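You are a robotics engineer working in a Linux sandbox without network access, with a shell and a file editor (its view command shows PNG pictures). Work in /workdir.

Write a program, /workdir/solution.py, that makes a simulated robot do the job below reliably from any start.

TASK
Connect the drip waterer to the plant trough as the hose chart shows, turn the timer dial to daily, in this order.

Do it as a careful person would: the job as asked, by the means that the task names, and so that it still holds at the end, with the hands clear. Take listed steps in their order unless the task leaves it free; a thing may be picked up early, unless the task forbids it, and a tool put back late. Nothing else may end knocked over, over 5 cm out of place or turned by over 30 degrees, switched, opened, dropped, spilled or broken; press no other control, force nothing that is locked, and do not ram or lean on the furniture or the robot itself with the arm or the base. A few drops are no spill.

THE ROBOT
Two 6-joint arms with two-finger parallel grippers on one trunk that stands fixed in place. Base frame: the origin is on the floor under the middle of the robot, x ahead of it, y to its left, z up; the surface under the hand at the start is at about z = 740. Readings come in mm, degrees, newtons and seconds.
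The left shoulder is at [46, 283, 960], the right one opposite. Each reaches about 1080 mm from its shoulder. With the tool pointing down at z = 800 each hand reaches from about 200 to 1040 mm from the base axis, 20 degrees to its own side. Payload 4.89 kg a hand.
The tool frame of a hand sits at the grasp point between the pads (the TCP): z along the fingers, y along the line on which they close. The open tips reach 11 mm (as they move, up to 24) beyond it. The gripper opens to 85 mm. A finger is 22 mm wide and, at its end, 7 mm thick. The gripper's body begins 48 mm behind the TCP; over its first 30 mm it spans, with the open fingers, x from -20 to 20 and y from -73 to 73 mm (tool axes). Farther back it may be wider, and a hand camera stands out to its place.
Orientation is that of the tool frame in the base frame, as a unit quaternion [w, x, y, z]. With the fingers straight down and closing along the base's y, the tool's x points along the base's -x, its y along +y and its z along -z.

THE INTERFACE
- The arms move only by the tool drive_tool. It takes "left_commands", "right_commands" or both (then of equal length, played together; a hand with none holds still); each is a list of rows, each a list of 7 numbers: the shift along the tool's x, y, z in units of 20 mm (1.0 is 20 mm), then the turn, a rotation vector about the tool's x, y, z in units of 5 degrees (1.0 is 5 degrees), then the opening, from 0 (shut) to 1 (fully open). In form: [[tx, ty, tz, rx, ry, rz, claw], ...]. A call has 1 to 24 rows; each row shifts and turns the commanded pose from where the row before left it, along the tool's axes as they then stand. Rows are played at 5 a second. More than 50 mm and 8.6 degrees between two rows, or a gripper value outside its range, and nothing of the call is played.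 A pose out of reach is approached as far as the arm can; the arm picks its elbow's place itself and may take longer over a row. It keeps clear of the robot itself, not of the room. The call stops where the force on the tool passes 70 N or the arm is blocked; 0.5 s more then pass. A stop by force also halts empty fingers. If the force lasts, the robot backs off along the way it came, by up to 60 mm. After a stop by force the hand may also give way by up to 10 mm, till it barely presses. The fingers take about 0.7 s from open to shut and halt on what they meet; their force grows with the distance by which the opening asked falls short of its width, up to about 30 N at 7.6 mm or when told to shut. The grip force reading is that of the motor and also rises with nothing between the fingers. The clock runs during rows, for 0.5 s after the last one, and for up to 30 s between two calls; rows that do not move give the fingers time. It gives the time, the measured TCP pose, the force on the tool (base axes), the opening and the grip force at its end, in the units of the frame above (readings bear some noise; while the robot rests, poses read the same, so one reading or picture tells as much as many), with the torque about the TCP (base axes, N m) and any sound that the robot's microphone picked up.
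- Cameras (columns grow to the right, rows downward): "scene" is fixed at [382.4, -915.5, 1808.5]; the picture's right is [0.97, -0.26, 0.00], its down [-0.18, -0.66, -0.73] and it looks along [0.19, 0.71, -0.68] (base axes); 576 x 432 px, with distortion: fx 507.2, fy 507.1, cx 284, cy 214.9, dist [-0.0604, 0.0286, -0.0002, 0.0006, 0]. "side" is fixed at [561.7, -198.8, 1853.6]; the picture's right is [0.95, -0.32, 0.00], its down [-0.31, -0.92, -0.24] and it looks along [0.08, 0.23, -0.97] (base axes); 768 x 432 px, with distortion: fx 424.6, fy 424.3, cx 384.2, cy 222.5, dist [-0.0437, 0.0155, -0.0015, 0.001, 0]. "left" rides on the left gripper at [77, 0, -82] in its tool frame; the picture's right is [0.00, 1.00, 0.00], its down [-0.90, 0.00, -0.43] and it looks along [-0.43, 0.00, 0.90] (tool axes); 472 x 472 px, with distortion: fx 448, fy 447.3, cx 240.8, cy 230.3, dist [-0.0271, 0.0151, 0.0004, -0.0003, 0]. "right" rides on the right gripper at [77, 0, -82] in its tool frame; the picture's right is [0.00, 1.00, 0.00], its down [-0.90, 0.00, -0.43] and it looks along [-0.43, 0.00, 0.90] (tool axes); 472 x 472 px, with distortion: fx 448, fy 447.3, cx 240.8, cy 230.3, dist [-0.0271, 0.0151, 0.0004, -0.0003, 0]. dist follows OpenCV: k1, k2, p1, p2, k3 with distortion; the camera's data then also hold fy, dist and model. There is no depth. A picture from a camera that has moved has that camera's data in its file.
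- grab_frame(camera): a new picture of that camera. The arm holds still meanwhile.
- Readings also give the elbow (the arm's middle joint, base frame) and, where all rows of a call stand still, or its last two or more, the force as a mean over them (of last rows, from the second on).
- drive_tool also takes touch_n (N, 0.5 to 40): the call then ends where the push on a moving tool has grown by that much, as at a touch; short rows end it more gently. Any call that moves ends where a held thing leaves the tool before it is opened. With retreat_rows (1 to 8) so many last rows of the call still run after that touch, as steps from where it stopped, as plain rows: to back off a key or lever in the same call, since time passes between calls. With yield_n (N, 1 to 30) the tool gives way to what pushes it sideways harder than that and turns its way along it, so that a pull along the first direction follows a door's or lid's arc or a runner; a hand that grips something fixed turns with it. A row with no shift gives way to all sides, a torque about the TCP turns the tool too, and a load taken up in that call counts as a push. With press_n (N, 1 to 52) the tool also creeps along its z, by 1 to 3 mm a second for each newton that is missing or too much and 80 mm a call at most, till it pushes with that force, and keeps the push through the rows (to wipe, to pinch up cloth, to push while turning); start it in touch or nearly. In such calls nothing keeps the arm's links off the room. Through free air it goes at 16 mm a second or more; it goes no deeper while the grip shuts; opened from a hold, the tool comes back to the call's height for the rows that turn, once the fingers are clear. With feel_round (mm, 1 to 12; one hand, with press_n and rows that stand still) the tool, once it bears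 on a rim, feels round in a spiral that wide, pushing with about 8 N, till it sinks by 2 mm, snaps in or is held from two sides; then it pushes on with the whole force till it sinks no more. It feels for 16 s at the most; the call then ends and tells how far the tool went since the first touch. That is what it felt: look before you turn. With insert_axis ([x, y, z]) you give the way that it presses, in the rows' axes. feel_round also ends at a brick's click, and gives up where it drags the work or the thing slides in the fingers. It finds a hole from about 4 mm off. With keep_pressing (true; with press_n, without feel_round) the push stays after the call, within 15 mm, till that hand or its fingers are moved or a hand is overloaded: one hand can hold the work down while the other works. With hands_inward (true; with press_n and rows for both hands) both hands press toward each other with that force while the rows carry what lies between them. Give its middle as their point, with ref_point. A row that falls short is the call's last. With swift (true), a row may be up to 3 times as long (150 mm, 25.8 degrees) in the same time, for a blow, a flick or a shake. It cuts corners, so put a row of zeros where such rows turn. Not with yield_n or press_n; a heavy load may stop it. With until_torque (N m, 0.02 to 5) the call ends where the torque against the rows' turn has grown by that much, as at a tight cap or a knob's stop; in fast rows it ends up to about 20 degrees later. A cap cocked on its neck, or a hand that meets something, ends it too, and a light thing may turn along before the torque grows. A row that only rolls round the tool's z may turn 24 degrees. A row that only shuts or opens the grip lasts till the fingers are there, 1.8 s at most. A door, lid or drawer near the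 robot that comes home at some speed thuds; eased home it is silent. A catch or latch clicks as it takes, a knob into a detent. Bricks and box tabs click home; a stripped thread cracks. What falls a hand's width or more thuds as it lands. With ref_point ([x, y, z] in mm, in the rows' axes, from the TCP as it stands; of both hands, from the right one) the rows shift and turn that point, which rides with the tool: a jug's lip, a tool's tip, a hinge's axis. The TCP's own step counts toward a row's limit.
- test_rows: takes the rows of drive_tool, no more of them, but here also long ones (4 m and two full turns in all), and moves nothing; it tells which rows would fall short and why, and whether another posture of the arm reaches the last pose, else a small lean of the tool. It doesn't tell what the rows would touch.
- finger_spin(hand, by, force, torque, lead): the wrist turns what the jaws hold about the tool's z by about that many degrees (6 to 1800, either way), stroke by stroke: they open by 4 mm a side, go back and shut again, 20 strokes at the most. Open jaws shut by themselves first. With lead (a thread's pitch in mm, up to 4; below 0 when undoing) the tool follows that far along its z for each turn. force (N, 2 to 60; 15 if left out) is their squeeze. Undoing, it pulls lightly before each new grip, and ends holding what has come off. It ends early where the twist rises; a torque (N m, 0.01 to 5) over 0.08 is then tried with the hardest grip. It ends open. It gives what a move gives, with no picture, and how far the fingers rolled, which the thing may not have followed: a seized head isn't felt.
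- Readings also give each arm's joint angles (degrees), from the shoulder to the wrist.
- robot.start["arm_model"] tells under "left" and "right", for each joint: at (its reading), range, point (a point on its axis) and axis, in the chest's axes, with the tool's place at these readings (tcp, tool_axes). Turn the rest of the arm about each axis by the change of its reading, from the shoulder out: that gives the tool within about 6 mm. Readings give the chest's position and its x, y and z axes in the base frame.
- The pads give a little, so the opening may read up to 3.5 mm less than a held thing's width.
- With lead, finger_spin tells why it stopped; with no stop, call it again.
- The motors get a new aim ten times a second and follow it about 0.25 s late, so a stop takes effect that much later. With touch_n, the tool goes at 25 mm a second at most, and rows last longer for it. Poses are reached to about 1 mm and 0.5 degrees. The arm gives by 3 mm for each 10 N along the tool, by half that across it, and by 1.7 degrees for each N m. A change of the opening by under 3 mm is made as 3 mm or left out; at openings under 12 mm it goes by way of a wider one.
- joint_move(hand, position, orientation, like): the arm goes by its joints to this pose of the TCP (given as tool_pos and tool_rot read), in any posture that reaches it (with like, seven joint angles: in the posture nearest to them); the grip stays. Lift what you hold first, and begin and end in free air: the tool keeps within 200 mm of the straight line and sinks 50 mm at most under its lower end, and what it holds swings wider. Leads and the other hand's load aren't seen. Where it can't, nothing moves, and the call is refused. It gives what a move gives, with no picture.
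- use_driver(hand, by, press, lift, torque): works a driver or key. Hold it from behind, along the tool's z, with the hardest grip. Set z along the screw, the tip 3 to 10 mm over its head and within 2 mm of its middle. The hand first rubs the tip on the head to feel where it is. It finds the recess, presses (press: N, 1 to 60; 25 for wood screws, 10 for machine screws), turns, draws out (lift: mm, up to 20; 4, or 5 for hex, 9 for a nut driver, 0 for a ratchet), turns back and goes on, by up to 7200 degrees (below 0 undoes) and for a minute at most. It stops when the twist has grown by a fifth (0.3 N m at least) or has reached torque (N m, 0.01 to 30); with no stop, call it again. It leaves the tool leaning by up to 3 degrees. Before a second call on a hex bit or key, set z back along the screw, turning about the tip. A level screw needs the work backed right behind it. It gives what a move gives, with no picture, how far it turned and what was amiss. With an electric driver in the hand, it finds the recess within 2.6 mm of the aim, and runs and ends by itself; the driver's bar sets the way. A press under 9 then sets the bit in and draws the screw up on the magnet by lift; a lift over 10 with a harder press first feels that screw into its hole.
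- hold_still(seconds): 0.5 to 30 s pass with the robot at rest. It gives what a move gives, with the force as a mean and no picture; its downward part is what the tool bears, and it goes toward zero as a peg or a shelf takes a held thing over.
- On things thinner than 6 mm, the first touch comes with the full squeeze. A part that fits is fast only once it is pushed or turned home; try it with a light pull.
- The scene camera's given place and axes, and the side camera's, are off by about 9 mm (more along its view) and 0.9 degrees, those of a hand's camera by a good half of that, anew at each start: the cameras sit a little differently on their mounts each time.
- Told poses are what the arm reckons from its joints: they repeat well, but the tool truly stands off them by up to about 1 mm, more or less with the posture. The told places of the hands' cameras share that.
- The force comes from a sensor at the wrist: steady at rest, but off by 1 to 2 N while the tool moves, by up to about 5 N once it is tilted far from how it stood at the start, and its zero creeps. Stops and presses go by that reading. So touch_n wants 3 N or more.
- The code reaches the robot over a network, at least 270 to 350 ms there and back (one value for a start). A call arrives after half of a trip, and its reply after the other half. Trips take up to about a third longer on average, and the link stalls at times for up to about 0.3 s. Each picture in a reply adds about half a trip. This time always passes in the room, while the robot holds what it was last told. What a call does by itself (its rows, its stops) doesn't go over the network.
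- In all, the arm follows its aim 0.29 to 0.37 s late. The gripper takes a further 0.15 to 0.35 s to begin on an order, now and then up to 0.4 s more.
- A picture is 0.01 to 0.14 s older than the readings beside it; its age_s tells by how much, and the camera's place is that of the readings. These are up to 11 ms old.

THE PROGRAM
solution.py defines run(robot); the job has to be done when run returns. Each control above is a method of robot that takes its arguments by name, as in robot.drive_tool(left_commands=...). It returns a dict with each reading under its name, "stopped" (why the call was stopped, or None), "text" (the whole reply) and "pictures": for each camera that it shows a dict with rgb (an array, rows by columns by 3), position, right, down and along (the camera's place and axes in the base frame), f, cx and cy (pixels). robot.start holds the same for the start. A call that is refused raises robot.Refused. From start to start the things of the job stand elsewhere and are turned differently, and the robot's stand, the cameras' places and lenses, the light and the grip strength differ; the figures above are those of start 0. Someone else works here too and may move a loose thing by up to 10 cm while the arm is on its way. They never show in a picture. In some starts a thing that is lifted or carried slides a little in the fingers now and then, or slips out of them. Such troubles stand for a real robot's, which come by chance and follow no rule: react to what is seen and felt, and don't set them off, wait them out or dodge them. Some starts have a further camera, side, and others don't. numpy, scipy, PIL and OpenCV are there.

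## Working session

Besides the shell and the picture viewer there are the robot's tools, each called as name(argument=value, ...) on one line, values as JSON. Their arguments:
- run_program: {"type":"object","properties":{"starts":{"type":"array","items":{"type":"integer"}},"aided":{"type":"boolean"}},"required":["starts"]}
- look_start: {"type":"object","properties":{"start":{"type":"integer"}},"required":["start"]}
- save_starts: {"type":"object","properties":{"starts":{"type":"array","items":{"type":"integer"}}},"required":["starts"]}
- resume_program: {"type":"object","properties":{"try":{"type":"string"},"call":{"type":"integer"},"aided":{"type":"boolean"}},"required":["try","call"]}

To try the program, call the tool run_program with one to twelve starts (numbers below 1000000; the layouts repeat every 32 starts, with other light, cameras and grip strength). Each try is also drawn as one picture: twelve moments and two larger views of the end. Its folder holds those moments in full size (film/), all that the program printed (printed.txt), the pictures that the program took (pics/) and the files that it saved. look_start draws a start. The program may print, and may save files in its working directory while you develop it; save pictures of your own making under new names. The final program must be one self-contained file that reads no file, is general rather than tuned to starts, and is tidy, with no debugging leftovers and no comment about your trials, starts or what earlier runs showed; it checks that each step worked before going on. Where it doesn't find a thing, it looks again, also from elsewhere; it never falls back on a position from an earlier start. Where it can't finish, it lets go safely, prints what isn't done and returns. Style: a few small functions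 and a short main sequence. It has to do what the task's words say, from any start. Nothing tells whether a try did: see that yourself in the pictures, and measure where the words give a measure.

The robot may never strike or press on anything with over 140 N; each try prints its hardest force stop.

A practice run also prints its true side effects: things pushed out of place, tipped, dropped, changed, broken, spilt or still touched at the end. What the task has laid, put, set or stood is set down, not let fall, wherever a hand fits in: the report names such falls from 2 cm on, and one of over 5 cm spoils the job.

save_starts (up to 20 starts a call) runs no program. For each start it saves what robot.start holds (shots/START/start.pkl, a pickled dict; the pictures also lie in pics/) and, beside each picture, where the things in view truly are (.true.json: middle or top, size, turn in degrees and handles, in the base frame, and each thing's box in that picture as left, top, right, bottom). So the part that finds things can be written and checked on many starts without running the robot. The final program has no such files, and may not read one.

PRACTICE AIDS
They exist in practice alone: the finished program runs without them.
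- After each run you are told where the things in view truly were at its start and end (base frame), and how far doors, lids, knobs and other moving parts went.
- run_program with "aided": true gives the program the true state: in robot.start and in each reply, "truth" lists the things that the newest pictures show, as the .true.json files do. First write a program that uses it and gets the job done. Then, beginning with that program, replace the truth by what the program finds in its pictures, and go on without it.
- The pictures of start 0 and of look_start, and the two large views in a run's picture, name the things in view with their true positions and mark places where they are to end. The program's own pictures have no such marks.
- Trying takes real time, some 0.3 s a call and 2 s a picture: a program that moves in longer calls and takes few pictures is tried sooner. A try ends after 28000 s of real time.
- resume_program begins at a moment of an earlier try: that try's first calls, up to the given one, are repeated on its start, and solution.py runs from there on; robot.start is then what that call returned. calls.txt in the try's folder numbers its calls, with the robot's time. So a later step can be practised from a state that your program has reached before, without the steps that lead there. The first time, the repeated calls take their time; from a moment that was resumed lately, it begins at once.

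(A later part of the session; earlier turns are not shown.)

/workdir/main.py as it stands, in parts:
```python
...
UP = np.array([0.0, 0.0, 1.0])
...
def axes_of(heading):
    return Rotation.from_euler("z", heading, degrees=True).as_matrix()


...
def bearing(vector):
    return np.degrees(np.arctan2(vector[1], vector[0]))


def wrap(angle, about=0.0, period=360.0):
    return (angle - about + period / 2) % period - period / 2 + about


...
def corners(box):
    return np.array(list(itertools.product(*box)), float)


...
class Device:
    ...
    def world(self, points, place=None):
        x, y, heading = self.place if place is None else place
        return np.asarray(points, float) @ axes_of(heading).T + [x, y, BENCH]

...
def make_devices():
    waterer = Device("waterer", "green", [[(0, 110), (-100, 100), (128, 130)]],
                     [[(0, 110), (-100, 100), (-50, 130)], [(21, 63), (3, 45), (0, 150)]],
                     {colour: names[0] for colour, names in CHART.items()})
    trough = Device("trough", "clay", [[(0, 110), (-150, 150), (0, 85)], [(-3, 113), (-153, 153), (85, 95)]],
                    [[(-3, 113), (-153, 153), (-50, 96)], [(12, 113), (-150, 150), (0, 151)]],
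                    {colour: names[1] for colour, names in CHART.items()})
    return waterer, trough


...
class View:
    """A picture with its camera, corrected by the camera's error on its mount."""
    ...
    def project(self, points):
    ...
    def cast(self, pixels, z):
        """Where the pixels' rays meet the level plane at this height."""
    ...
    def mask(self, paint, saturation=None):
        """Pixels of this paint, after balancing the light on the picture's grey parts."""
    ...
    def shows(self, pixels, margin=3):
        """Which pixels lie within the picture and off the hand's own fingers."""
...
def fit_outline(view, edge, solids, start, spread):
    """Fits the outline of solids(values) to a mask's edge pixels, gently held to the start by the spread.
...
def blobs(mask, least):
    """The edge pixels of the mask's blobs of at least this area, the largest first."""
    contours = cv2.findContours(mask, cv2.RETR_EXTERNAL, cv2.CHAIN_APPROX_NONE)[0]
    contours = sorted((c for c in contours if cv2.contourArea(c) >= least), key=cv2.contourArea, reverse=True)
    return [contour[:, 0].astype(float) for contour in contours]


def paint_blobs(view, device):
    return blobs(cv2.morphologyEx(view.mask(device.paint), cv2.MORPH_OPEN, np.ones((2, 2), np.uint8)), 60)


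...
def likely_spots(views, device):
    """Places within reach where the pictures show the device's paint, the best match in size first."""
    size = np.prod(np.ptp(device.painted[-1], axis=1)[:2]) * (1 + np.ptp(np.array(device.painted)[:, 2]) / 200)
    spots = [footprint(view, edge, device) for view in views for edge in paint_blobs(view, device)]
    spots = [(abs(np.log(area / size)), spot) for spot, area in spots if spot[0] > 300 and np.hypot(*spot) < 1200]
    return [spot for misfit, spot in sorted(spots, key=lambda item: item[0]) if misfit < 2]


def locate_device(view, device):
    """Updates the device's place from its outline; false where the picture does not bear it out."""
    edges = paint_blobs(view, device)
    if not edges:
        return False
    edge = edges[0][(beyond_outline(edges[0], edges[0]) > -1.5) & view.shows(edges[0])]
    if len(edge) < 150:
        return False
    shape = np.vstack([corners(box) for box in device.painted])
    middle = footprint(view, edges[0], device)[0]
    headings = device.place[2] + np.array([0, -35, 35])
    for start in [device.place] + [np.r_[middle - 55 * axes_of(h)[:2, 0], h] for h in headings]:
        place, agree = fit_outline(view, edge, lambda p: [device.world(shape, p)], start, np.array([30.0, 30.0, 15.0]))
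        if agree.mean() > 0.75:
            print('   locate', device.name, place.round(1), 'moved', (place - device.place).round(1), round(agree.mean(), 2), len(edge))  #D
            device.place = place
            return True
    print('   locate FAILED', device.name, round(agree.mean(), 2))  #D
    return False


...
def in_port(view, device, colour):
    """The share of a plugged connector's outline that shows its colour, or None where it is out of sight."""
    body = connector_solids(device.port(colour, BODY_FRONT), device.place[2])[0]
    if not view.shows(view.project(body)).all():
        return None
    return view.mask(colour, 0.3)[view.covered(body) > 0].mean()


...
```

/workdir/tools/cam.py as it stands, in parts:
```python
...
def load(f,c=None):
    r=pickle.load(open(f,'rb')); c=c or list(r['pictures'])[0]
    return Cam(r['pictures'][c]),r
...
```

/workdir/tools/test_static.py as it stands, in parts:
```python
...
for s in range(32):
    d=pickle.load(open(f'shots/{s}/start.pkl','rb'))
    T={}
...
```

```bash
cd /workdir && sed -n 310,650p main.py
```

```text
        return None
    weight = np.clip(0.75 * light + 0.25 * dark - found, 0, 0.5 * (light - dark)) * (radius < 5.5)
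    points = face[row:row + 2 * half + 1, column:column + 2 * half + 1]
    return view.project((points * weight[..., None]).sum((0, 1)) / weight.sum())


def bench_mask(view, colour, devices):
    """Pixels of a hose's colour that lie on the bench before or beside the devices, not on the chart."""
    mask = view.mask(colour)
    for device in devices:
        mask &= 1 - view.covered(device.world(np.vstack([corners(box) for box in device.solids]).clip([-9, -999, 0])))
    points = view.cast(np.c_[columns, rows], BENCH)
    behind = ((points - devices[0].world([0, 0, 0])) @ axes_of(bench_heading(devices)))[:, 0] > 130
    mask[rows[behind], columns[behind]] = 0
    return mask


def hose_points(view, mask):
    rows, columns = np.nonzero(cv2.morphologyEx(mask, cv2.MORPH_OPEN, np.ones((2, 2), np.uint8)))
    return view.cast(np.c_[columns, rows], BENCH + HOSE_RADIUS)


def connector_solids(middle, heading, pitch=0.0):
    axes = Rotation.from_euler("ZY", [heading, -pitch], degrees=True).as_matrix()
    return [solid @ axes.T + middle for solid in CONNECTOR]


def connector_edge(view, mask, middle, heading, slack):
    """The mask's edge pixels round a connector's body."""
    edge = np.vstack([np.zeros((0, 2))] + blobs(mask, 20))
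    body = view.project(connector_solids(middle, heading)[0])
    return edge[beyond_outline(edge, body) < slack * view.focal[0] / np.linalg.norm(middle - view.place)]


def find_connectors(view, mask):
    """Connectors that lie on the bench, as (x, y, heading of the nose): thick ends of the hose."""
    z = BENCH + RADIUS
    points = view.cast(np.c_[columns, rows], z)
    thickness = np.zeros(mask.shape, np.float32)
    thickness[rows, columns] = (points - view.place) @ view.axes[2] / view.focal[0]
    thickness *= cv2.distanceTransform(mask, cv2.DIST_L2, cv2.DIST_MASK_PRECISE) - 0.5
    count, _, _, cores = cv2.connectedComponentsWithStats((thickness > 5.2).astype(np.uint8))
    found = []
    for middle in view.cast(cores[1:count], z):
        distance = np.linalg.norm(points - middle, axis=1)
        tail = points[(distance > 21) & (distance < 32)]
        if len(tail) < 10:
            continue
        start = np.r_[middle[:2], bearing(middle - tail.mean(0))]
        edge = connector_edge(view, mask, middle, start[2], 6.0)
        if len(edge) < 20:
            continue
        place, agree = fit_outline(view, edge, lambda p: connector_solids([*p[:2], z], p[2]), start,
                                   np.array([5.0, 5.0, 20.0]))
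        body = connector_solids([*place[:2], z], place[2])[0]
        filled = mask[view.covered(body) > 0].mean() if view.shows(view.project(body), 0).all() else 0
        print('   connector', place.round(1), round(agree.mean(), 2), round(float(filled), 2))  #D
        if agree.mean() > 0.65 and filled > 0.75 and all(np.hypot(*(place - p)[:2]) > 10 for p in found):
            found.append(place)
    return found


def held_connector(view, pose, colour, expected, spread):
    """How a connector sits in the fingers: its middle ahead, left and up of the tips, and its pitch."""
    def solids(seat):
        return connector_solids(shifted(pose, *seat[:3])[:3], pose[3], seat[3])

    mask = view.mask(colour, 0.27)
    edge = connector_edge(view, mask, shifted(pose, *expected[:3])[:3], pose[3], 7.0)
    if len(edge) < 80:
        raise Trouble(f"the {colour} connector is not in the fingers")
    seat, agree = fit_outline(view, edge, solids, expected, np.array(spread))
    print('   held', colour, 'expected', expected.round(1), 'seat', seat.round(1), round(agree.mean(), 2))  #D
    if agree.mean() < 0.4:
        raise Trouble(f"the {colour} connector sits askew in the fingers")
    return seat


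def in_port(view, device, colour):
    """The share of a plugged connector's outline that shows its colour, or None where it is out of sight."""
    body = connector_solids(device.port(colour, BODY_FRONT), device.place[2])[0]
    if not view.shows(view.project(body)).all():
        return None
    return view.mask(colour, 0.3)[view.covered(body) > 0].mean()


def dial_setting(view, waterer):
    """The dial's middle, and how far its red mark is turned clockwise from OFF."""
    top = waterer.world(DIAL)
    near = view.covered(top + prism((0, 27))[:, [1, 2, 0]])
    marks = blobs(view.mask("red") & near, 30)
    if not marks:
        raise Trouble("the dial's mark is not in sight")
    middle, sides, angle = cv2.minAreaRect(view.cast(marks[0], top[2])[:, :2].astype(np.float32))
    pointing = wrap(angle + 90 * (sides[1] > sides[0]), bearing(middle - top[:2]), 180.0)
    print('   dial', (np.r_[middle, top[2]] - top) @ axes_of(pointing), sides, wrap(waterer.place[2] + 90 - pointing))  #D
    return top, wrap(waterer.place[2] + 90 - pointing)


# ---------------------------------------------------------------- moving

class Hand:
    """One arm with its gripper and camera."""

    def __init__(self, robot, side):
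        self.robot, self.side, self.reading = robot, side, robot.start
        self.base = (np.array(robot.start["arm_model"][side]["point"][0]) + robot.start["chest position"])[:2]
        self.mount = np.zeros(6)
        self.opening, self.heading = WIDE, 0.0

    def __getitem__(self, name):
        return np.array(self.reading[f"{self.side}_{name}"], float)

    def axes(self):
        return Rotation.from_quat(np.roll(self["tool_rot"], -1)).as_matrix()

    def pose(self):
        _, y, z = self.axes().T
        heading = wrap(bearing(y) - 90, self.heading)
        return np.r_[self["tool_pos"] + TIP * z, heading, np.degrees(np.arcsin(z @ axes_of(heading)[:, 0]))]

    def rows(self, steps):
        place, axes, rows = self["tool_pos"], self.axes(), []
        for step, turned in zip(steps, tool_axes(steps)):
            tcp = step[:3] - TIP * turned[:, 2]
            turn = Rotation.from_matrix(axes.T @ turned).as_rotvec(degrees=True)
            rows.append([*((tcp - place) @ axes / 20).tolist(), *(turn / 5).tolist(), self.opening / WIDE])
            place, axes = tcp, turned
        return rows

    def still(self, count):
        return [[0.0] * 6 + [self.opening / WIDE]] * count

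    def drive(self, rows, **options):
        """Plays the rows; returns why they were stopped, or None."""
        for first in range(0, len(rows), 24):
            self.reading = self.robot.drive_tool(**{f"{self.side}_commands": rows[first:first + 24]}, **options)
            extra = [l for l in self.reading['text'].split('\n') if not l.startswith(('left_', 'right_', 'left j', 'right j', 'clock', 'chest', 'stops so'))]  #D
            if extra: print('      ', self.reading['clock'], self.side, self.pose().round(1), self['wrist_force'], extra)  #D
            if self.reading["stopped"]:
                break
        self.heading = wrap(self.pose()[3], self.heading)
        return self.reading["stopped"]

    def move(self, *path, stride=40.0, swing=7.0, **options):
        """Goes through the poses in straight lines."""
        steps = steps_along([self.pose(), *path], stride, swing)
        for part in np.array_split(steps, int(np.ceil(len(steps) / 24))):
            rows, self.heading = self.rows(part), part[len(part) // 2, 3]
            stopped = self.drive(rows, **options)
            if stopped:
                raise Trouble(stopped)
        miss = np.abs(self.pose() - path[-1])
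        if miss[:3].max() > 6 or miss[3:].max() > 4:
            raise Trouble(f"the {self.side} hand fell short")

    def way_to(self, pose):
        """The way to a pose over the top of all that stands on the bench."""
        now = self.pose()
        return [at_height(now, max(now[2], SAFE)), at_height(pose, max(pose[2], SAFE)), pose]

    def reaches(self, *path):
        steps = steps_along([self.pose(), *path], 900.0, 60.0)
        reply = self.robot.test_rows(**{f"{self.side}_commands": self.rows(steps)})
        if f"{self.side} hand would fall short" in reply: print('   test', self.side, np.round(path[-1]), reply['text'][:160])  #D
        return f"{self.side} hand would fall short" not in reply

    def grip(self, opening):
        self.opening = opening
        self.drive(self.still(2))
        return self["grip_width"]

    def touch_down(self, pose):
        """Sinks gently till the fingers touch something at about this pose, and eases off; returns the height."""
        self.move(shifted(pose, up=9))
        self.drive(self.rows(steps_along([self.pose(), shifted(pose, up=4)], 2.5, 7.0)
                             .tolist() + np.linspace(shifted(pose, up=3), shifted(pose, up=-4), 8).tolist()), touch_n=4)
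        touched = self.pose()[2]
        self.move(at_height(pose, touched + 1.5))
        return touched

    def look(self):
        return View(self.robot.grab_frame(camera=self.side)["pictures"][self.side], self.mount, self.opening)

    def strain(self, point):
        """How far a point lies from where this arm works best."""
        return abs(np.hypot(*(point[:2] - self.base)) - 580)

    def within_reach(self, pose):
        """The pose, drawn to where the arm is neither stretched out nor folded up."""
        wrist = pose[:3] - 266 * tool_axes(pose)[:, 2]
        offset = wrist[:2] - self.base
        most = 90 + np.sqrt(max(790 ** 2 - (wrist[2] - 960) ** 2, 0))
        return pose + np.r_[offset * (np.clip(np.hypot(*offset), 330, most) / np.hypot(*offset) - 1), 0, 0, 0]

    def make_way(self, point):
        """Waits high up near its own base, swung outward as far as it takes to be clear of the point."""
        for angle in np.sign(self.base[1]) * np.array([10, 40, 70]):
            pose = np.r_[self.base + 340 * axes_of(angle)[:2, 0], BENCH + 420, angle, 0]
            if np.hypot(*(pose - np.r_[point[:2], 0, 0, 0])[:2]) > 520:
                break
        if np.linalg.norm((self.pose() - pose)[:3]) > 20:
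            self.move(*self.way_to(pose))


def hands_for(hands, point):
    return sorted(hands, key=lambda hand: hand.strain(point))


def clear_for(hand, hands, point):
    for other in hands:
        if other is not hand:
            other.make_way(point)


def bench_heading(devices):
    """The way from the robot's side of the bench to the devices."""
    first, second = (device.place[:2] for device in devices)
    return wrap(bearing(first - second) + 90, bearing(first + second), 180.0)


def look_down(hands, point, heading, tilt=-10.0, height=460.0):
    """A picture from straight above the point by the hand that is best placed."""
    pose = np.r_[point[:2], BENCH + height, heading, tilt]
    pose[:3] += tool_axes(pose) @ [-77, 0, 82 + TIP]
    hand = hands_for(hands, pose)[0]
    clear_for(hand, hands, pose)
    hand.opening = WIDE
    hand.move(*hand.way_to(hand.within_reach(pose)))
    return hand.look()


# ---------------------------------------------------------------- finding the things

def search_device(hands, device, spots, heading):
    """Looks at the likely spots, then over the whole bench, till the device is found."""
    sweep = [np.array([x, y]) for x in (650.0, 850.0) for y in (250.0, -100.0, -450.0, -750.0)]
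    spots = spots[:3] + sweep
    for _ in range(16):
        if not spots:
            break
        ahead = axes_of(heading)[:2, 0]
        spot = spots.pop(0)
        view = look_down(hands, spot - 190 * ahead, heading)
        device.place = np.r_[spot - 55 * ahead, heading]
        if locate_device(view, device):
            return
        spots = [seen for seen in likely_spots([view], device)[:1] if np.hypot(*(seen - spot)) > 50] + spots
    raise Trouble(f"the {device.name} was not found")


def find_devices(robot, hands, devices):
    views = [View(picture) for picture in robot.start["pictures"].values()]
    spots = [likely_spots(views, device) for device in devices]
    heading = 0.0
    if all(spots):
        first, second = (found[0] for found in spots)
        heading = wrap(bearing(first - second) + 90, bearing(first + second), 180.0)
    for device, found in zip(devices, spots):
        search_device(hands, device, found, heading)
    for device, other in (devices, devices[::-1]):
        device.outward = -np.sign(device.local(other.world([0, 0, 0]))[1])


def calibrate(hand, hands, device, devices):
    """Finds how the hand's camera sits on its mount, from several pictures of a device's ports."""
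    clear_for(hand, hands, device.place)
    sightings = []
    for turn, out, height, tilt in ((0, 130, 260, 5), (30, 80, 175, 15), (-30, 80, 175, 15), (0, 60, 80, 20)):
        pose = shifted(np.r_[device.world([0, 0, height]), device.place[2] + turn, tilt], -out)
        if clearance(pose, devices) > 25 and hand.reaches(*hand.way_to(pose)):
            hand.move(*hand.way_to(pose)[1:] if hand.pose()[2] > SAFE - 15 else hand.way_to(pose))
            view = hand.look()
            holes = {colour: find_hole(view, device, colour, 14.0) for colour in CHART}
            sightings += [(view.picture, colour, pixel) for colour, pixel in holes.items() if pixel is not None]
    if len(sightings) < 6:
        raise Trouble(f"the ports of the {device.name} were not seen")

    def residuals(values):
        errors = [View(picture, values[:6]).project(device.port(colour, place=values[6:])) - pixel
                  for picture, colour, pixel in sightings]
        return np.r_[np.ravel(errors) / 0.5, values[:3] / 4, values[3:6] / 0.4]

    fit = least_squares(residuals, np.r_[np.zeros(6), device.place], loss="soft_l1", f_scale=2.0)
    print('CALIB', hand.side, fit.x.round(2), 'was', device.place.round(1), len(sightings), 'rms', np.sqrt(np.mean(fit.fun[:-6] ** 2)).round(2) / 2)  #D
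    hand.mount, device.place = fit.x[:6], fit.x[6:]


@dataclass
class Hose:
    points: np.ndarray = field(default_factory=lambda: np.zeros((0, 3)))
    end: np.ndarray = None  # x, y and heading of its loose connector on the side in question


def loose_end(view, mask, colour, device, devices):
    """The connector in the picture that belongs into this device, or None."""
    other = next(d for d in devices if d is not device)
    ends = find_connectors(view, mask)
    if colour in other.clicked:
        plugged = view.cast(view.project(other.port(colour, BODY_FRONT)), BENCH + RADIUS)[0]
        ends = [end for end in ends if np.hypot(*(end - plugged)[:2]) > 30]
    else:
        ends = [end for end in ends if np.hypot(*(end - device.place)[:2]) < np.hypot(*(end - other.place)[:2]) + 150]
    return min(ends, key=lambda end: np.hypot(*(end - device.place)[:2]), default=None)


def survey(hands, device, devices):
    """Looks at the device and the hoses before it, from more places while loose ends are missing."""
    hoses = {colour: Hose() for colour in CHART}
    for count, (out, aside, turn, tilt) in enumerate([(160, 40, 0, -10), (130, 90, 90, -5), (230, -80, 0, -15)]):
        heading = bench_heading(devices)
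        point = device.world([0, 0, 0]) + axes_of(heading) @ [-out, aside * device.outward, 0]
        view = look_down(hands, point, heading + turn * device.outward, tilt)
        if count == 0:
            if not locate_device(view, device):
                search_device(hands, device, likely_spots([view], device), heading)
            print('   in_port', {colour: in_port(view, device, colour) for colour in CHART})  #D
            device.clicked = {colour for colour in device.clicked if (in_port(view, device, colour) or 1) > 0.3}
        waiting = [colour for colour in CHART if colour not in device.clicked]
        for colour, hose in hoses.items():
            mask = bench_mask(view, colour, devices)
            hose.points = np.vstack([hose.points, hose_points(view, mask)])
            if colour in waiting and hose.end is None:
                hose.end = loose_end(view, mask, colour, device, devices)
        seen = [hoses[colour].end is not None for colour in waiting]
        if all(seen) or (count > 0 and any(seen)):
            break
    return hoses


def other_hoses(hoses, colour):
    return np.vstack([hose.points for name, hose in hoses.items() if name != colour])


# ---------------------------------------------------------------- plugging

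def grasp_pose(place, tilt, about):
    """The pose in which the lowest corner of the fingers meets the bench beside a thing at (x, y, heading)."""
    return np.r_[place[:2], BENCH + 11 * abs(np.sin(np.radians(tilt))), wrap(place[2], about), tilt]
```

```bash
cd /workdir && cat > tools/dbg_locate.py <<'E'
import sys,glob,json,pickle,io,contextlib; sys.path.insert(0,'.')
from main import *
np.set_printoptions(precision=1,suppress=True,linewidth=170)
ims=[]
for s in map(int,sys.argv[1:]):
    d=pickle.load(open(f'shots/{s}/start.pkl','rb'))
    devs=make_devices()
    V=[View(p) for k,p in d['pictures'].items() if k!='side']
    sp=[likely_spots(V,x) for x in devs]
    a,b=sp[0][0],sp[1][0]; hd=wrap(bearing(a-b)+90,bearing(a+b),180.)
    for x,p in zip(devs,(a,b)): x.place=np.r_[p-55*axes_of(hd)[:2,0],hd]
    for cn,x in zip(('left','right'),devs):
        v=View(d['pictures'][cn],opening=85); ok=locate_device(v,x)
        im=v.picture['rgb'][...,::-1].copy()
        e=paint_blobs(v,x)
        if e:
            for p in e[0].astype(int): im[p[1],p[0]]=(255,0,255)
        shape=np.vstack([corners(b) for b in x.painted])
        cv2.polylines(im,[cv2.convexHull(np.round(v.project(x.world(shape))).astype(np.int32))],True,(255,255,0),1)
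        cv2.putText(im,f'{s} {ok}',(5,15),0,.5,(255,0,255))
        ims.append(im)
while len(ims)%4: ims.append(ims[0]*0)
cv2.imwrite('view/a.png',np.vstack([np.hstack(ims[i:i+4]) for i in range(0,len(ims),4)]))
E
python3 tools/dbg_locate.py 1 6 0 29
```

```text
   locate FAILED waterer 0.53
   locate trough [766.5  46.1  48.9] moved [41.1  1.8 12. ] 1.0 220
   locate FAILED waterer 0.53
   locate trough [857.1 -34.8  36. ] moved [-12.4  24.6 -11.2] 0.94 200
   locate FAILED waterer 0.73
   locate FAILED trough 0.65
   locate FAILED waterer 0.65
   locate trough [ 476.1 -446.9   -3.8] moved [ -2.9 -10.1   5.8] 0.87 443
```

View /workdir/view/a.png

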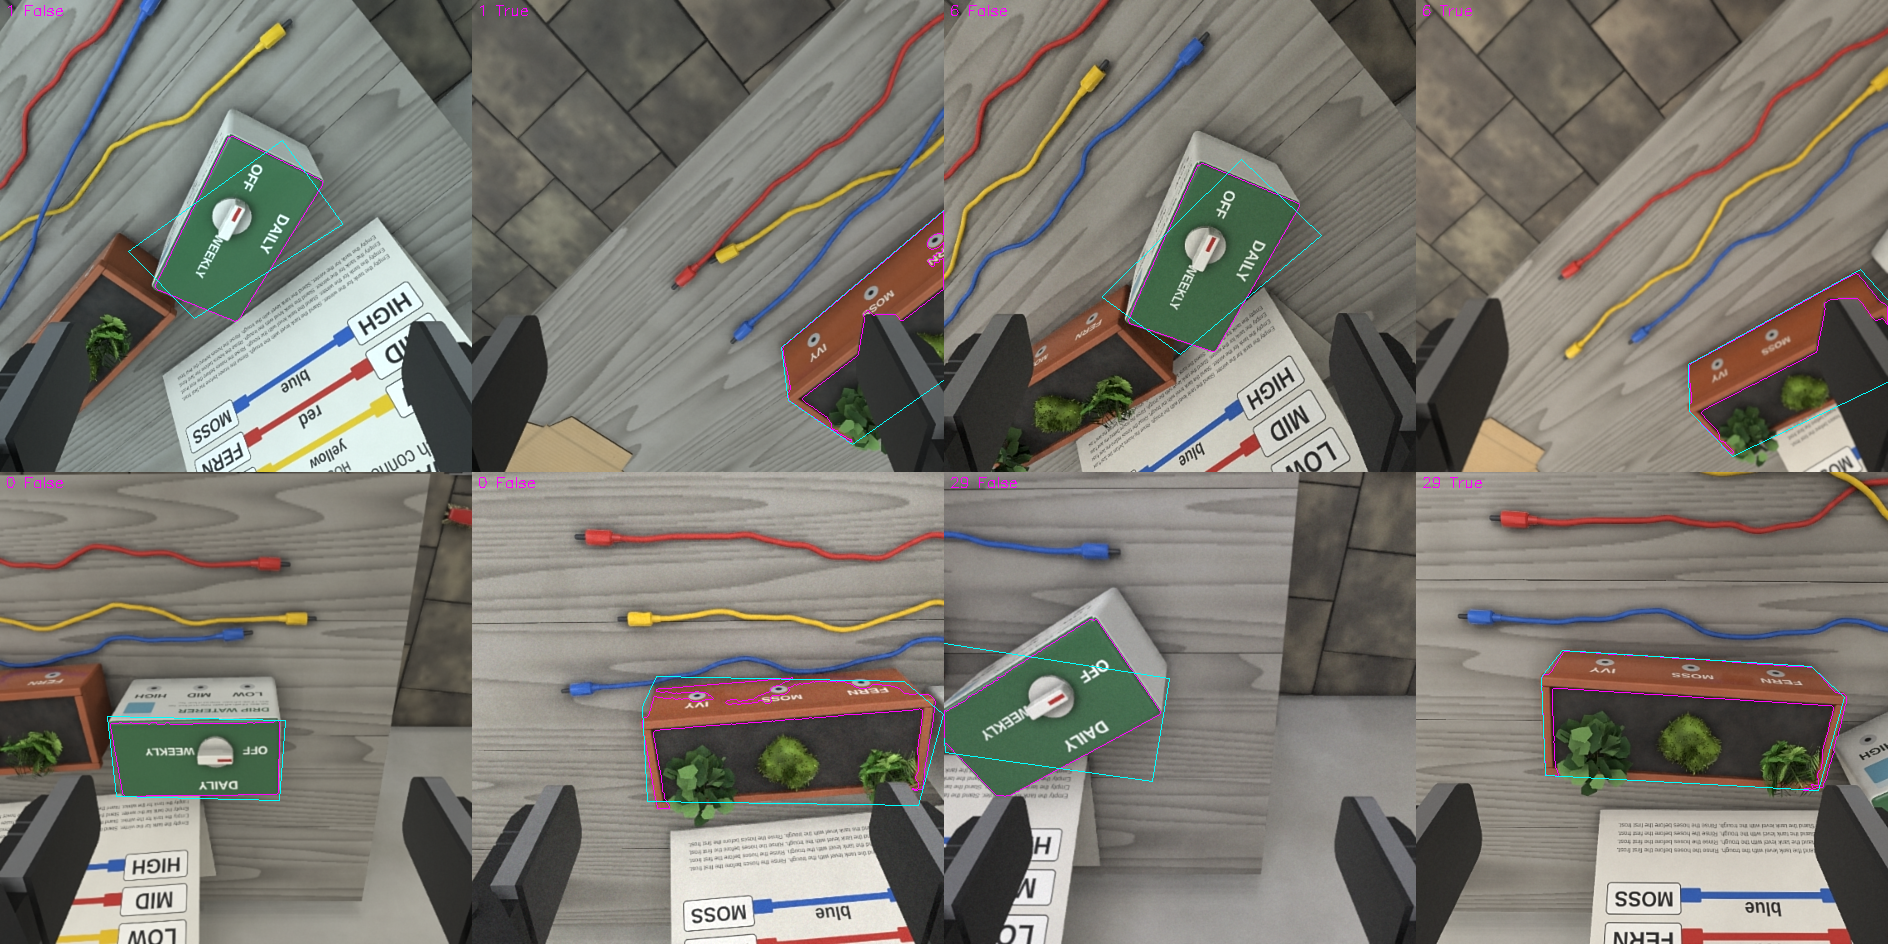

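```bash
cd /workdir && cat > tools/dbg_size.py <<'E'
import sys,glob,json,pickle,io,contextlib; sys.path.insert(0,'.')
from main import *
np.set_printoptions(precision=1,suppress=True,linewidth=170)
S=[]
for s in range(32):
    d=pickle.load(open(f'shots/{s}/start.pkl','rb'))
    devs=make_devices()
    v=View(d['pictures']['left'],opening=85)
    e=paint_blobs(v,devs[0])
    if e and v.shows(e[0]).mean()>.9:
        r=cv2.minAreaRect(v.cast(e[0],870.5)[:,:2].astype(np.float32))
        print(s,np.sort(r[1]), round(float(v.place[2])),end=' | ');S.append(np.sort(r[1]))
    v=View(d['pictures']['right'],opening=85); v.mask('red')
    h=wrap(v.hsv[...,0]); m=(np.abs(h-15)<15)&(v.hsv[...,1]>.3)&(v.hsv[...,2]>.1)
    m=cv2.erode(m.astype(np.uint8),np.ones((7,7)))
    n,l,st,_=cv2.connectedComponentsWithStats(m)
    if n>1:
        k=1+np.argmax(st[1:,4]); print('clay hue',np.percentile(h[l==k],[1,10,50,90,99]),'sat',np.percentile(v.hsv[...,1][l==k]*100,[1,10,50,90]))
    else: print()
print(np.median(S,0))
E
python3 tools/dbg_size.py
```

```text
0 [103.  192.3] 1315 | clay hue [ 3.7 13.3 16.4 17.5 18.5] sat [45.1 50.4 54.5 58.7]
1 [105.5 193.8] 1292 | clay hue [13.6 16.3 17.4 18.  18.4] sat [50.5 57.3 60.3 62.2]
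clay hue [14.7 15.9 17.3 18.2 18.9] sat [48.4 51.5 59.8 62.6]
clay hue [15.5 16.1 17.1 17.9 18.3] sat [49.6 51.6 57.8 60.5]
clay hue [13.1 15.8 17.4 18.8 25.2] sat [50.  52.8 60.5 64.4]
5 [107.3 199.9] 1270 | clay hue [12.6 15.2 17.3 18.4 19. ] sat [49.9 56.  59.6 62.3]
6 [104.6 192.5] 1257 | clay hue [15.6 16.5 17.8 18.4 18.8] sat [49.9 56.6 61.6 63.6]
clay hue [15.  16.2 17.8 18.7 19.4] sat [49.5 56.6 61.8 63.7]
clay hue [ 9.9 14.3 16.7 17.9 18.6] sat [49.2 51.4 58.5 61.1]
9 [105.1 193.5] 1323 | clay hue [12.  15.6 17.5 18.3 18.7] sat [49.6 55.1 60.8 63.3]
10 [106.2 196.9] 1286 | clay hue [14.7 15.9 17.6 20.9 23.9] sat [50.5 53.5 61.6 67.7]
clay hue [14.4 16.2 17.7 18.4 19. ] sat [49.2 58.3 61.6 63.7]
clay hue [12.7 14.6 16.9 19.1 23.3] sat [49.4 52.  60.9 65.6]
clay hue [15.2 15.8 16.5 17.1 17.6] sat [47.4 50.7 54.4 58.9]
clay hue [12.8 15.7 17.1 18.5 22.5] sat [49.4 52.7 59.3 62.5]
clay hue [15.6 16.7 17.9 18.5 18.9] sat [50.8 59.1 63.1 65.4]
clay hue [14.6 15.5 16.5 17.5 18.1] sat [49.7 51.7 55.5 59.4]
17 [104.6 194.6] 1297 | clay hue [15.9 16.6 17.7 19.6 22.9] sat [51.5 58.4 62.1 65.5]
18 [106.2 197.1] 1290 | clay hue [12.1 15.1 16.9 18.  18.6] sat [50.3 53.5 59.6 62. ]
clay hue [12.  15.2 16.2 16.9 17.4] sat [42.5 46.2 51.8 56.5]
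20 [105.1 194.7] 1323 | clay hue [13.2 16.  17.8 18.8 19.6] sat [50.8 57.7 61.8 64.2]
21 [106.4 195.6] 1268 | clay hue [15.5 16.5 17.7 18.7 19.5] sat [50.3 55.6 61.  63.1]
22 [107.3 198.6] 1275 | clay hue [13.3 16.1 17.8 18.7 19.4] sat [48.9 56.8 61.1 63.6]
23 [104.8 195.3] 1280 | clay hue [15.6 16.5 17.9 18.9 22.6] sat [51.1 57.7 61.9 64.7]
24 [103.9 193.3] 1224 | clay hue [14.2 15.7 17.5 18.4 19. ] sat [50.1 57.  62.1 64.3]
clay hue [10.9 14.7 16.9 18.1 18.8] sat [48.8 51.3 57.8 60.8]
clay hue [14.3 16.4 17.2 17.8 18.3] sat [48.8 51.4 57.7 60.2]
27 [107.4 198.1] 1299 | clay hue [14.8 16.  17.6 18.6 19.4] sat [49.8 54.9 61.4 63.9]
28 [104.9 192.6] 1255 | clay hue [13.3 15.8 17.4 20.6 22.7] sat [50.2 53.3 60.4 65.9]
clay hue [13.2 15.5 16.3 17.  17.5] sat [46.7 49.9 52.8 58.4]
30 [104.1 192.4] 1255 | clay hue [15.1 16.3 17.7 18.7 19.4] sat [50.9 57.3 62.4 64.6]
31 [104.  191.4] 1219 | clay hue [14.2 15.9 17.7 19.3 23.9] sat [50.8 56.7 62.3 66. ]
[105.1 194.6]
```

```bash
cd /workdir && python3 - <<'E'
import re
s=open('main.py').read()
s=s.replace('[[(0, 110), (-100, 100), (128, 130)]],','[[(2, 108), (-98, 98), (130, 131)]],')
s=s.replace('''        place, agree = fit_outline(view, edge, lambda p: [device.world(shape, p)], start, np.array([30.0, 30.0, 15.0]))
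        if agree.mean() > 0.75:
            print('   locate', device.name, place.round(1), 'moved', (place - device.place).round(1), round(agree.mean(), 2), len(edge))  #D
            device.place = place
''','''        place, agree = fit_outline(view, edge, lambda p: [device.world(shape + p[3] * UP, p[:3])], np.r_[start, 0],
                                   np.array([30.0, 30.0, 15.0, 1.0]))
        if agree.mean() > 0.7:
            print('   locate', device.name, place.round(1), 'moved', (place[:3] - device.place).round(1), round(agree.mean(), 2), len(edge))  #D
            device.place = place[:3]
''')
open('main.py','w').write(s)
E
python3 tools/test_static.py | cut -d' ' -f1,8- ; python3 tools/dbg_locate.py 4 8 13 25
```

```text
0 T [ 711.3 -106.1] n3 | waterer True [718.  184.7] -89 | trough False [ 711.3 -106.1] -91 y(6,0) r(7,-1) b(8,-1) y(4,1) r(6,1) b(8,-0) of 6
1 [769.4  77.3] n3 | waterer True [596.5 309.1] -27 | trough True [802.4  87.5] -41 y(2,2) y(4,2) r(3,1) b(5,-0) of 5
2 [ 568.5 -531.2] n2 | waterer True [ 567.  -230.8] -80 | trough False [ 568.5 -531.2] -91 y(3,-1) y(6,-0) r(6,-2) b(5,2) of 4
3 [ 580.9 -456.8] n2 | waterer True [ 553.7 -166.2] -74 | trough True [ 580.4 -453.4] -81 b(10,0) y(3,1) r(5,-1) b(3,2) of 5
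4 T [ 624.1 -506.3] n2 | waterer True [ 628.5 -209.6] -86 | trough True [ 629.7 -511.3] -95 y(9,1) r(201,-4) r(9,2) b(11,1) y(10,-1) r(3,1) b(9,-2) of 7
5 [864.  145.4] n3 | waterer True [650.7 334.6] -43 | trough False [864.  145.4] -42 y(6,1) b(4,-1) y(2,3) y(4,-1) r(4,1) r(4,2) b(3,-1) of 8
6 [906.9 -19.1] n3 | waterer True [687.2 186.9] -23 | trough True [901.8  -2.5] -54 y(8,1) b(6,1) y(18,-1) r(14,-3) b(16,-2) of 6
7 [944.3 160.4] n3 | waterer True [707.6 324.4] -51 | trough False [944.3 160.4] -41 r(2,1) b(2,-1) y(5,2) r(4,2) b(5,2) of 5
8 586.8 -494.7] n2 | waterer False [ 643.1 -197.6] -101 | trough True [ 574.5 -494.5] -86 y(7,-2) r(239,165) r(6,-1) b(8,1) y(6,-0) r(5,2) b(6,-1) of 6
9 [890.3 -88.1] n3 | waterer True [698.2 175.3] -39 | trough True [880.3 -59.1] -52 y(4,2) r(3,1) b(4,1) y(9,1) r(2,2) r(16,2) b(9,-1) of 7
10 [713.7 -62.6] n3 | waterer True [756.4 224.5] -91 | trough True [713.1 -69.5] -95 y(3,1) r(4,-2) b(3,1) y(6,1) r(5,3) b(4,-0) of 7
11 T [856.7  -7. ] n3 | waterer True [676.5 217.4] -48 | trough True [867.    9.5] -61 b(12,-1) y(3,0) r(3,1) b(3,1) of 5
12 [ 549.4 -486.1] n2 | waterer True [ 548.8 -211. ] -85 | trough False [ 549.4 -486.1] -90 y(7,-1) b(8,1) r(8,-0) b(13,0) of 5
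13 [ 564.  -658.6] n2 | waterer False [ 560.9 -363.3] -89 | trough True [ 586.5 -652.3] -94 y(6,-1) r(252,177) r(1,1) b(4,-0) y(10,-0) b(10,-1) of 5
14 [847.4 -76.3] n3 | waterer True [638.1 185.4] -45 | trough True [831.3 -19.7] -49 y(2,-1) r(3,2) b(3,-0) y(11,-1) y(29,-1) b(21,0) of 8
15 -40.1] n3 | waterer True [699.2 190.2] -37 | trough True [920.8 -11.4] -61 y(3,-1) r(5,-0) b(4,-2) y(9,2) r(9,1) r(11,-0) b(10,1) of 7
16 [ 737.4 -146.3] n3 | waterer True [734.5 149.3] -71 | trough True [ 734.4 -153.1] -95 b(3,2) y(5,-2) b(7,-0) of 3
17  14.9] n3 | waterer True [692.5 234.1] -41 | trough False [932.7  14.9] -42 y(7,0) b(6,1) y(5,1) r(3,0) b(4,-1) of 5
18  42.3] n3 | waterer True [633.2 279.8] -44 | trough True [824.5  62. ] -40 r(13,3) b(12,-0) y(6,1) y(12,1) r(10,0) b(11,1) of 7
19 [ 667.3 -103.7] n2 | waterer True [677.9 176.6] -91 | trough True [657.6 -97.5] -91 b(3,2) b(2,1) of 3
20 100.6] n3 | waterer True [624.7 310.1] -35 | trough False [834.8 100.6] -45 b(9,-1) y(15,-0) b(16,-1) of 7
21 T [854.1   6.1] n3 | waterer True [652.7 234.3] -25 | trough True [890.6  38.8] -48 b(6,-0) y(6,0) r(6,2) b(6,1) of 6
22 [844.7 -26. ] n3 | waterer True [631.1 207.3] -21 | trough True [848.1 -14.9] -58 y(5,2) r(10,3) y(6,-2) r(6,-2) b(6,1) of 5
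23 [939.8  27.4] n3 | waterer True [707.4 246.7] -41 | trough False [939.8  27.4] -43 y(9,1) b(10,2) y(9,-0) r(8,0) r(7,1) b(9,1) b(7,1) of 7
24 [892.    6.7] n3 | waterer True [645.8 210. ] -46 | trough False [892.    6.7] -39 y(7,-0) b(7,1) y(1,1) r(0,-0) b(2,-2) of 6
25 [ 556.1 -528.5] n2 | waterer True [ 623.3 -225.2] -85 | trough True [ 561.3 -498.7] -91 y(8,-1) r(277,177) r(8,-1) b(7,0) y(12,-0) r(12,-1) b(13,-1) of 7
26 589.2 -561.7] n2 | waterer True [ 543.2 -280.6] -90 | trough True [ 594.4 -563.8] -98 y(9,1) r(314,-6) r(7,1) b(7,2) y(2,2) b(6,1) of 6
27 [830.2 -27.5] n3 | waterer True [626.9 206.7] -30 | trough True [846.7 -26.7] -47 y(7,1) b(6,2) y(14,-3) r(13,-3) b(13,1) of 7
28 T [821.8 -57.8] n3 | waterer True [649.5 200.1] -27 | trough True [817.6 -41.9] -54 y(12,1) b(12,0) y(15,1) r(12,0) b(11,-0) of 5
29 533.2 -445.9] n2 | waterer True [ 587.7 -143.9] -59 | trough True [ 529.5 -449.4] -94 b(7,1) r(4,-1) b(4,0) of 4
30 [884.4  21.3] n3 | waterer True [664.2 242.2] -34 | trough False [884.4  21.3] -45 r(10,0) b(12,1) y(3,-1) r(5,-1) b(4,-1) of 6
31 [830.7  92.8] n3 | waterer True [585.7 283.1] -39 | trough False [830.7  92.8] -38 r(6,1) r(11,-2) b(13,0) of 6
   locate waterer [ 573.6 -213.3    3.9   -1.5] moved [ 0.4 36.5  4.8] 1.0 200
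   locate trough [ 574.9 -506.3   -5.1   -0.2] moved [ 5.9 -0.9 -4.2] 0.95 320
   locate trough [ 519.7 -498.6    4.2   -0.3] moved [-13.1 -14.1  15. ] 1.0 240
   locate trough [ 531.6 -648.2   -4.3    0.8] moved [22.6 11.  -4.9] 0.99 333
   locate waterer [ 568.5 -230.2    5.2   -0.7] moved [ -0.8 -25.5  17.3] 1.0 233
   locate trough [ 506.3 -497.6   -1.1   -0.6] moved [ 3.9 19.4 11. ] 1.0 362
```

View /workdir/view/a.png

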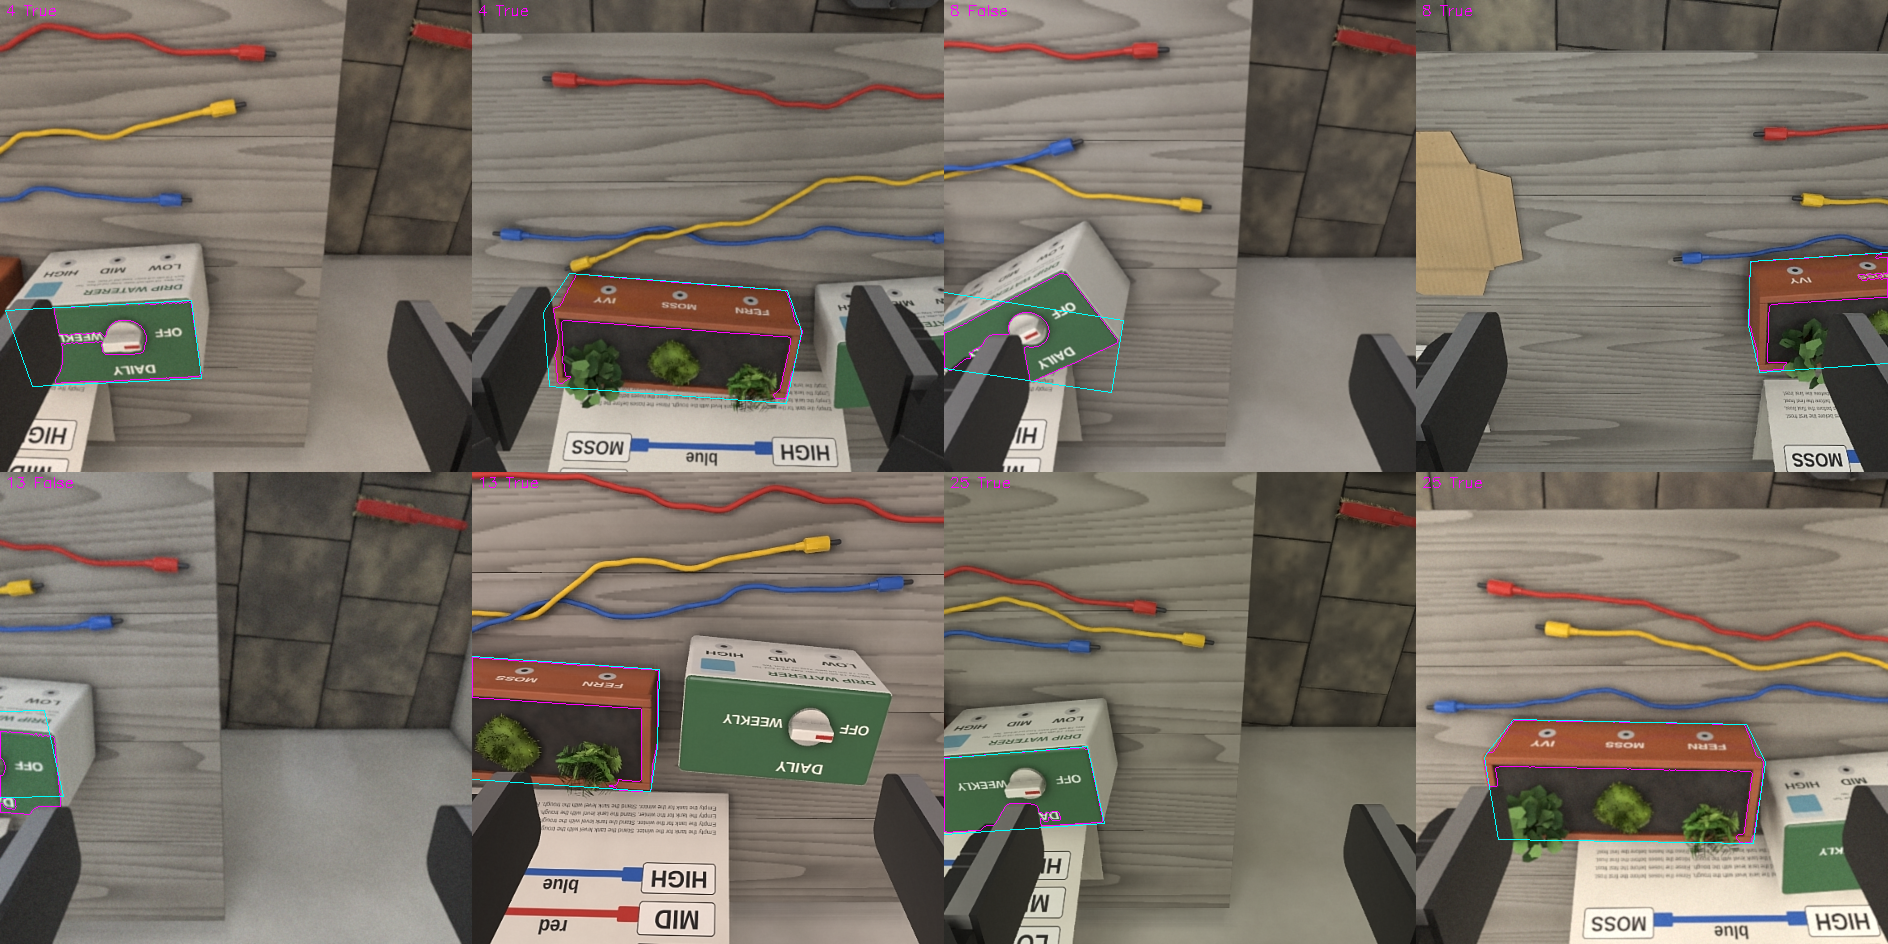

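```bash
cd /workdir && python3 - <<'E'
s=open('main.py').read()
s=s.replace('''    count, _, _, cores = cv2.connectedComponentsWithStats((thickness > 5.2).astype(np.uint8))
    found = []
    for middle in view.cast(cores[1:count], z):
        distance = np.linalg.norm(points - middle, axis=1)
        tail = points[(distance > 21) & (distance < 32)]
        if len(tail) < 10:
            continue
''','''    found = []
    for core in blobs((thickness > 5.2).astype(np.uint8), 0):
        core = view.cast(core, z)
        middle = core.mean(0)
        distance = np.linalg.norm(points - middle, axis=1)
        tail = points[(distance > 21) & (distance < 32)]
        if len(tail) < 10 or np.linalg.norm(core - middle, axis=1).max() > 17:
            continue
''')
s=s.replace('''            device.clicked = {colour for colour in device.clicked if (in_port(view, device, colour) or 1) > 0.3}
''','''            device.clicked = {colour for colour in device.clicked if in_port(view, device, colour) > 0.3}
''')
s=s.replace('''shows its colour, or None where it is out of sight."""''','''shows its colour; all where it is out of sight."""''')
s=s.replace('''    if not view.shows(view.project(body)).all():
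        return None
''','''    if not view.shows(view.project(body)).all():
        return 1.0
''')
open('main.py','w').write(s)
E
python3 tools/test_static.py | sed 's/.*| trough//' | awk '{printf "%d: ", NR-1; print}' | cut -c1-160; cp main.py solution.py
```

```text
0:  False [ 711.3 -106.1] -91 y(6,0) r(7,-1) b(8,-1) y(4,1) r(6,1) b(8,-0) of 6
1:  True [802.4  87.5] -41 y(2,2) y(4,2) r(3,1) b(5,-0) of 5
2:  False [ 568.5 -531.2] -91 y(3,-1) y(6,-0) r(6,-2) b(5,2) of 4
3:  True [ 580.4 -453.4] -81 b(10,0) y(3,0) r(5,-1) b(3,2) of 5
4:  True [ 629.7 -511.3] -95 y(9,1) r(9,2) b(11,1) y(10,-1) r(3,1) b(9,-2) of 7
5:  False [864.  145.4] -42 y(6,1) b(4,-0) y(2,2) y(4,-1) r(4,1) r(4,3) b(3,-1) of 8
6:  True [901.8  -2.5] -54 y(8,1) b(6,1) y(18,-2) r(14,-2) b(16,-2) of 6
7:  False [944.3 160.4] -41 r(2,1) b(2,-1) y(5,2) r(4,2) b(5,2) of 5
8:  True [ 574.5 -494.5] -86 y(7,-2) r(6,-1) b(8,1) y(6,-0) r(5,2) b(6,-1) of 6
9:  True [880.3 -59.1] -52 y(4,2) r(3,1) b(4,1) y(9,1) r(2,2) r(16,2) b(9,-1) of 7
10:  True [713.1 -69.5] -95 y(3,1) r(4,-2) b(3,1) y(6,1) r(5,3) b(4,-0) of 7
11:  True [867.    9.5] -61 b(12,-1) y(3,0) r(3,1) b(3,1) of 5
12:  False [ 549.4 -486.1] -90 y(7,-1) b(8,1) r(8,-0) b(13,0) of 5
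13:  True [ 586.5 -652.3] -94 y(6,-0) r(1,1) b(4,-0) y(10,-0) b(10,-1) of 5
14:  True [831.3 -19.7] -49 y(3,-1) r(3,2) b(3,-0) y(11,-1) y(29,-1) b(21,0) of 8
15:  True [920.8 -11.4] -61 y(3,-2) r(5,-0) b(4,-2) y(9,3) r(9,1) r(11,-0) b(10,1) of 7
16:  True [ 734.4 -153.1] -95 b(3,2) y(5,-2) b(7,0) of 3
17:  False [932.7  14.9] -42 y(7,0) b(6,1) y(5,1) r(3,0) b(4,-1) of 5
18:  True [824.5  62. ] -40 r(13,3) b(12,-1) y(6,1) y(12,1) r(10,0) b(11,1) of 7
19:  True [657.6 -97.5] -91 b(3,2) b(2,1) of 3
20:  False [834.8 100.6] -45 b(9,-1) y(15,-0) b(16,-1) of 7
21:  True [890.6  38.8] -48 b(6,-0) y(6,0) r(6,2) b(6,1) of 6
22:  True [848.1 -14.9] -58 y(7,1) r(10,3) y(6,-2) r(6,-2) b(6,1) of 5
23:  False [939.8  27.4] -43 y(9,1) b(10,2) y(9,-0) r(8,1) r(7,1) b(9,1) b(7,1) of 7
24:  False [892.    6.7] -39 y(7,-0) b(7,1) y(1,1) r(0,-0) b(2,-2) of 6
25:  True [ 561.3 -498.7] -91 y(8,-1) r(8,-1) b(7,0) y(12,-0) r(12,-1) b(13,-1) of 7
26:  True [ 594.4 -563.8] -98 y(9,1) r(7,1) b(7,1) y(2,2) b(6,1) of 6
27:  True [846.7 -26.7] -47 y(7,1) b(6,2) y(14,-2) r(13,-2) b(13,1) of 7
28:  True [817.6 -41.9] -54 y(12,1) b(12,0) y(15,1) r(12,0) b(11,-0) of 5
29:  True [ 529.5 -449.4] -94 b(7,1) r(4,-1) b(4,0) of 4
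30:  False [884.4  21.3] -45 r(10,0) b(12,1) y(3,-1) r(5,-1) b(4,-1) of 6
31:  False [830.7  92.8] -38 r(6,1) r(11,-2) b(13,1) of 6
```

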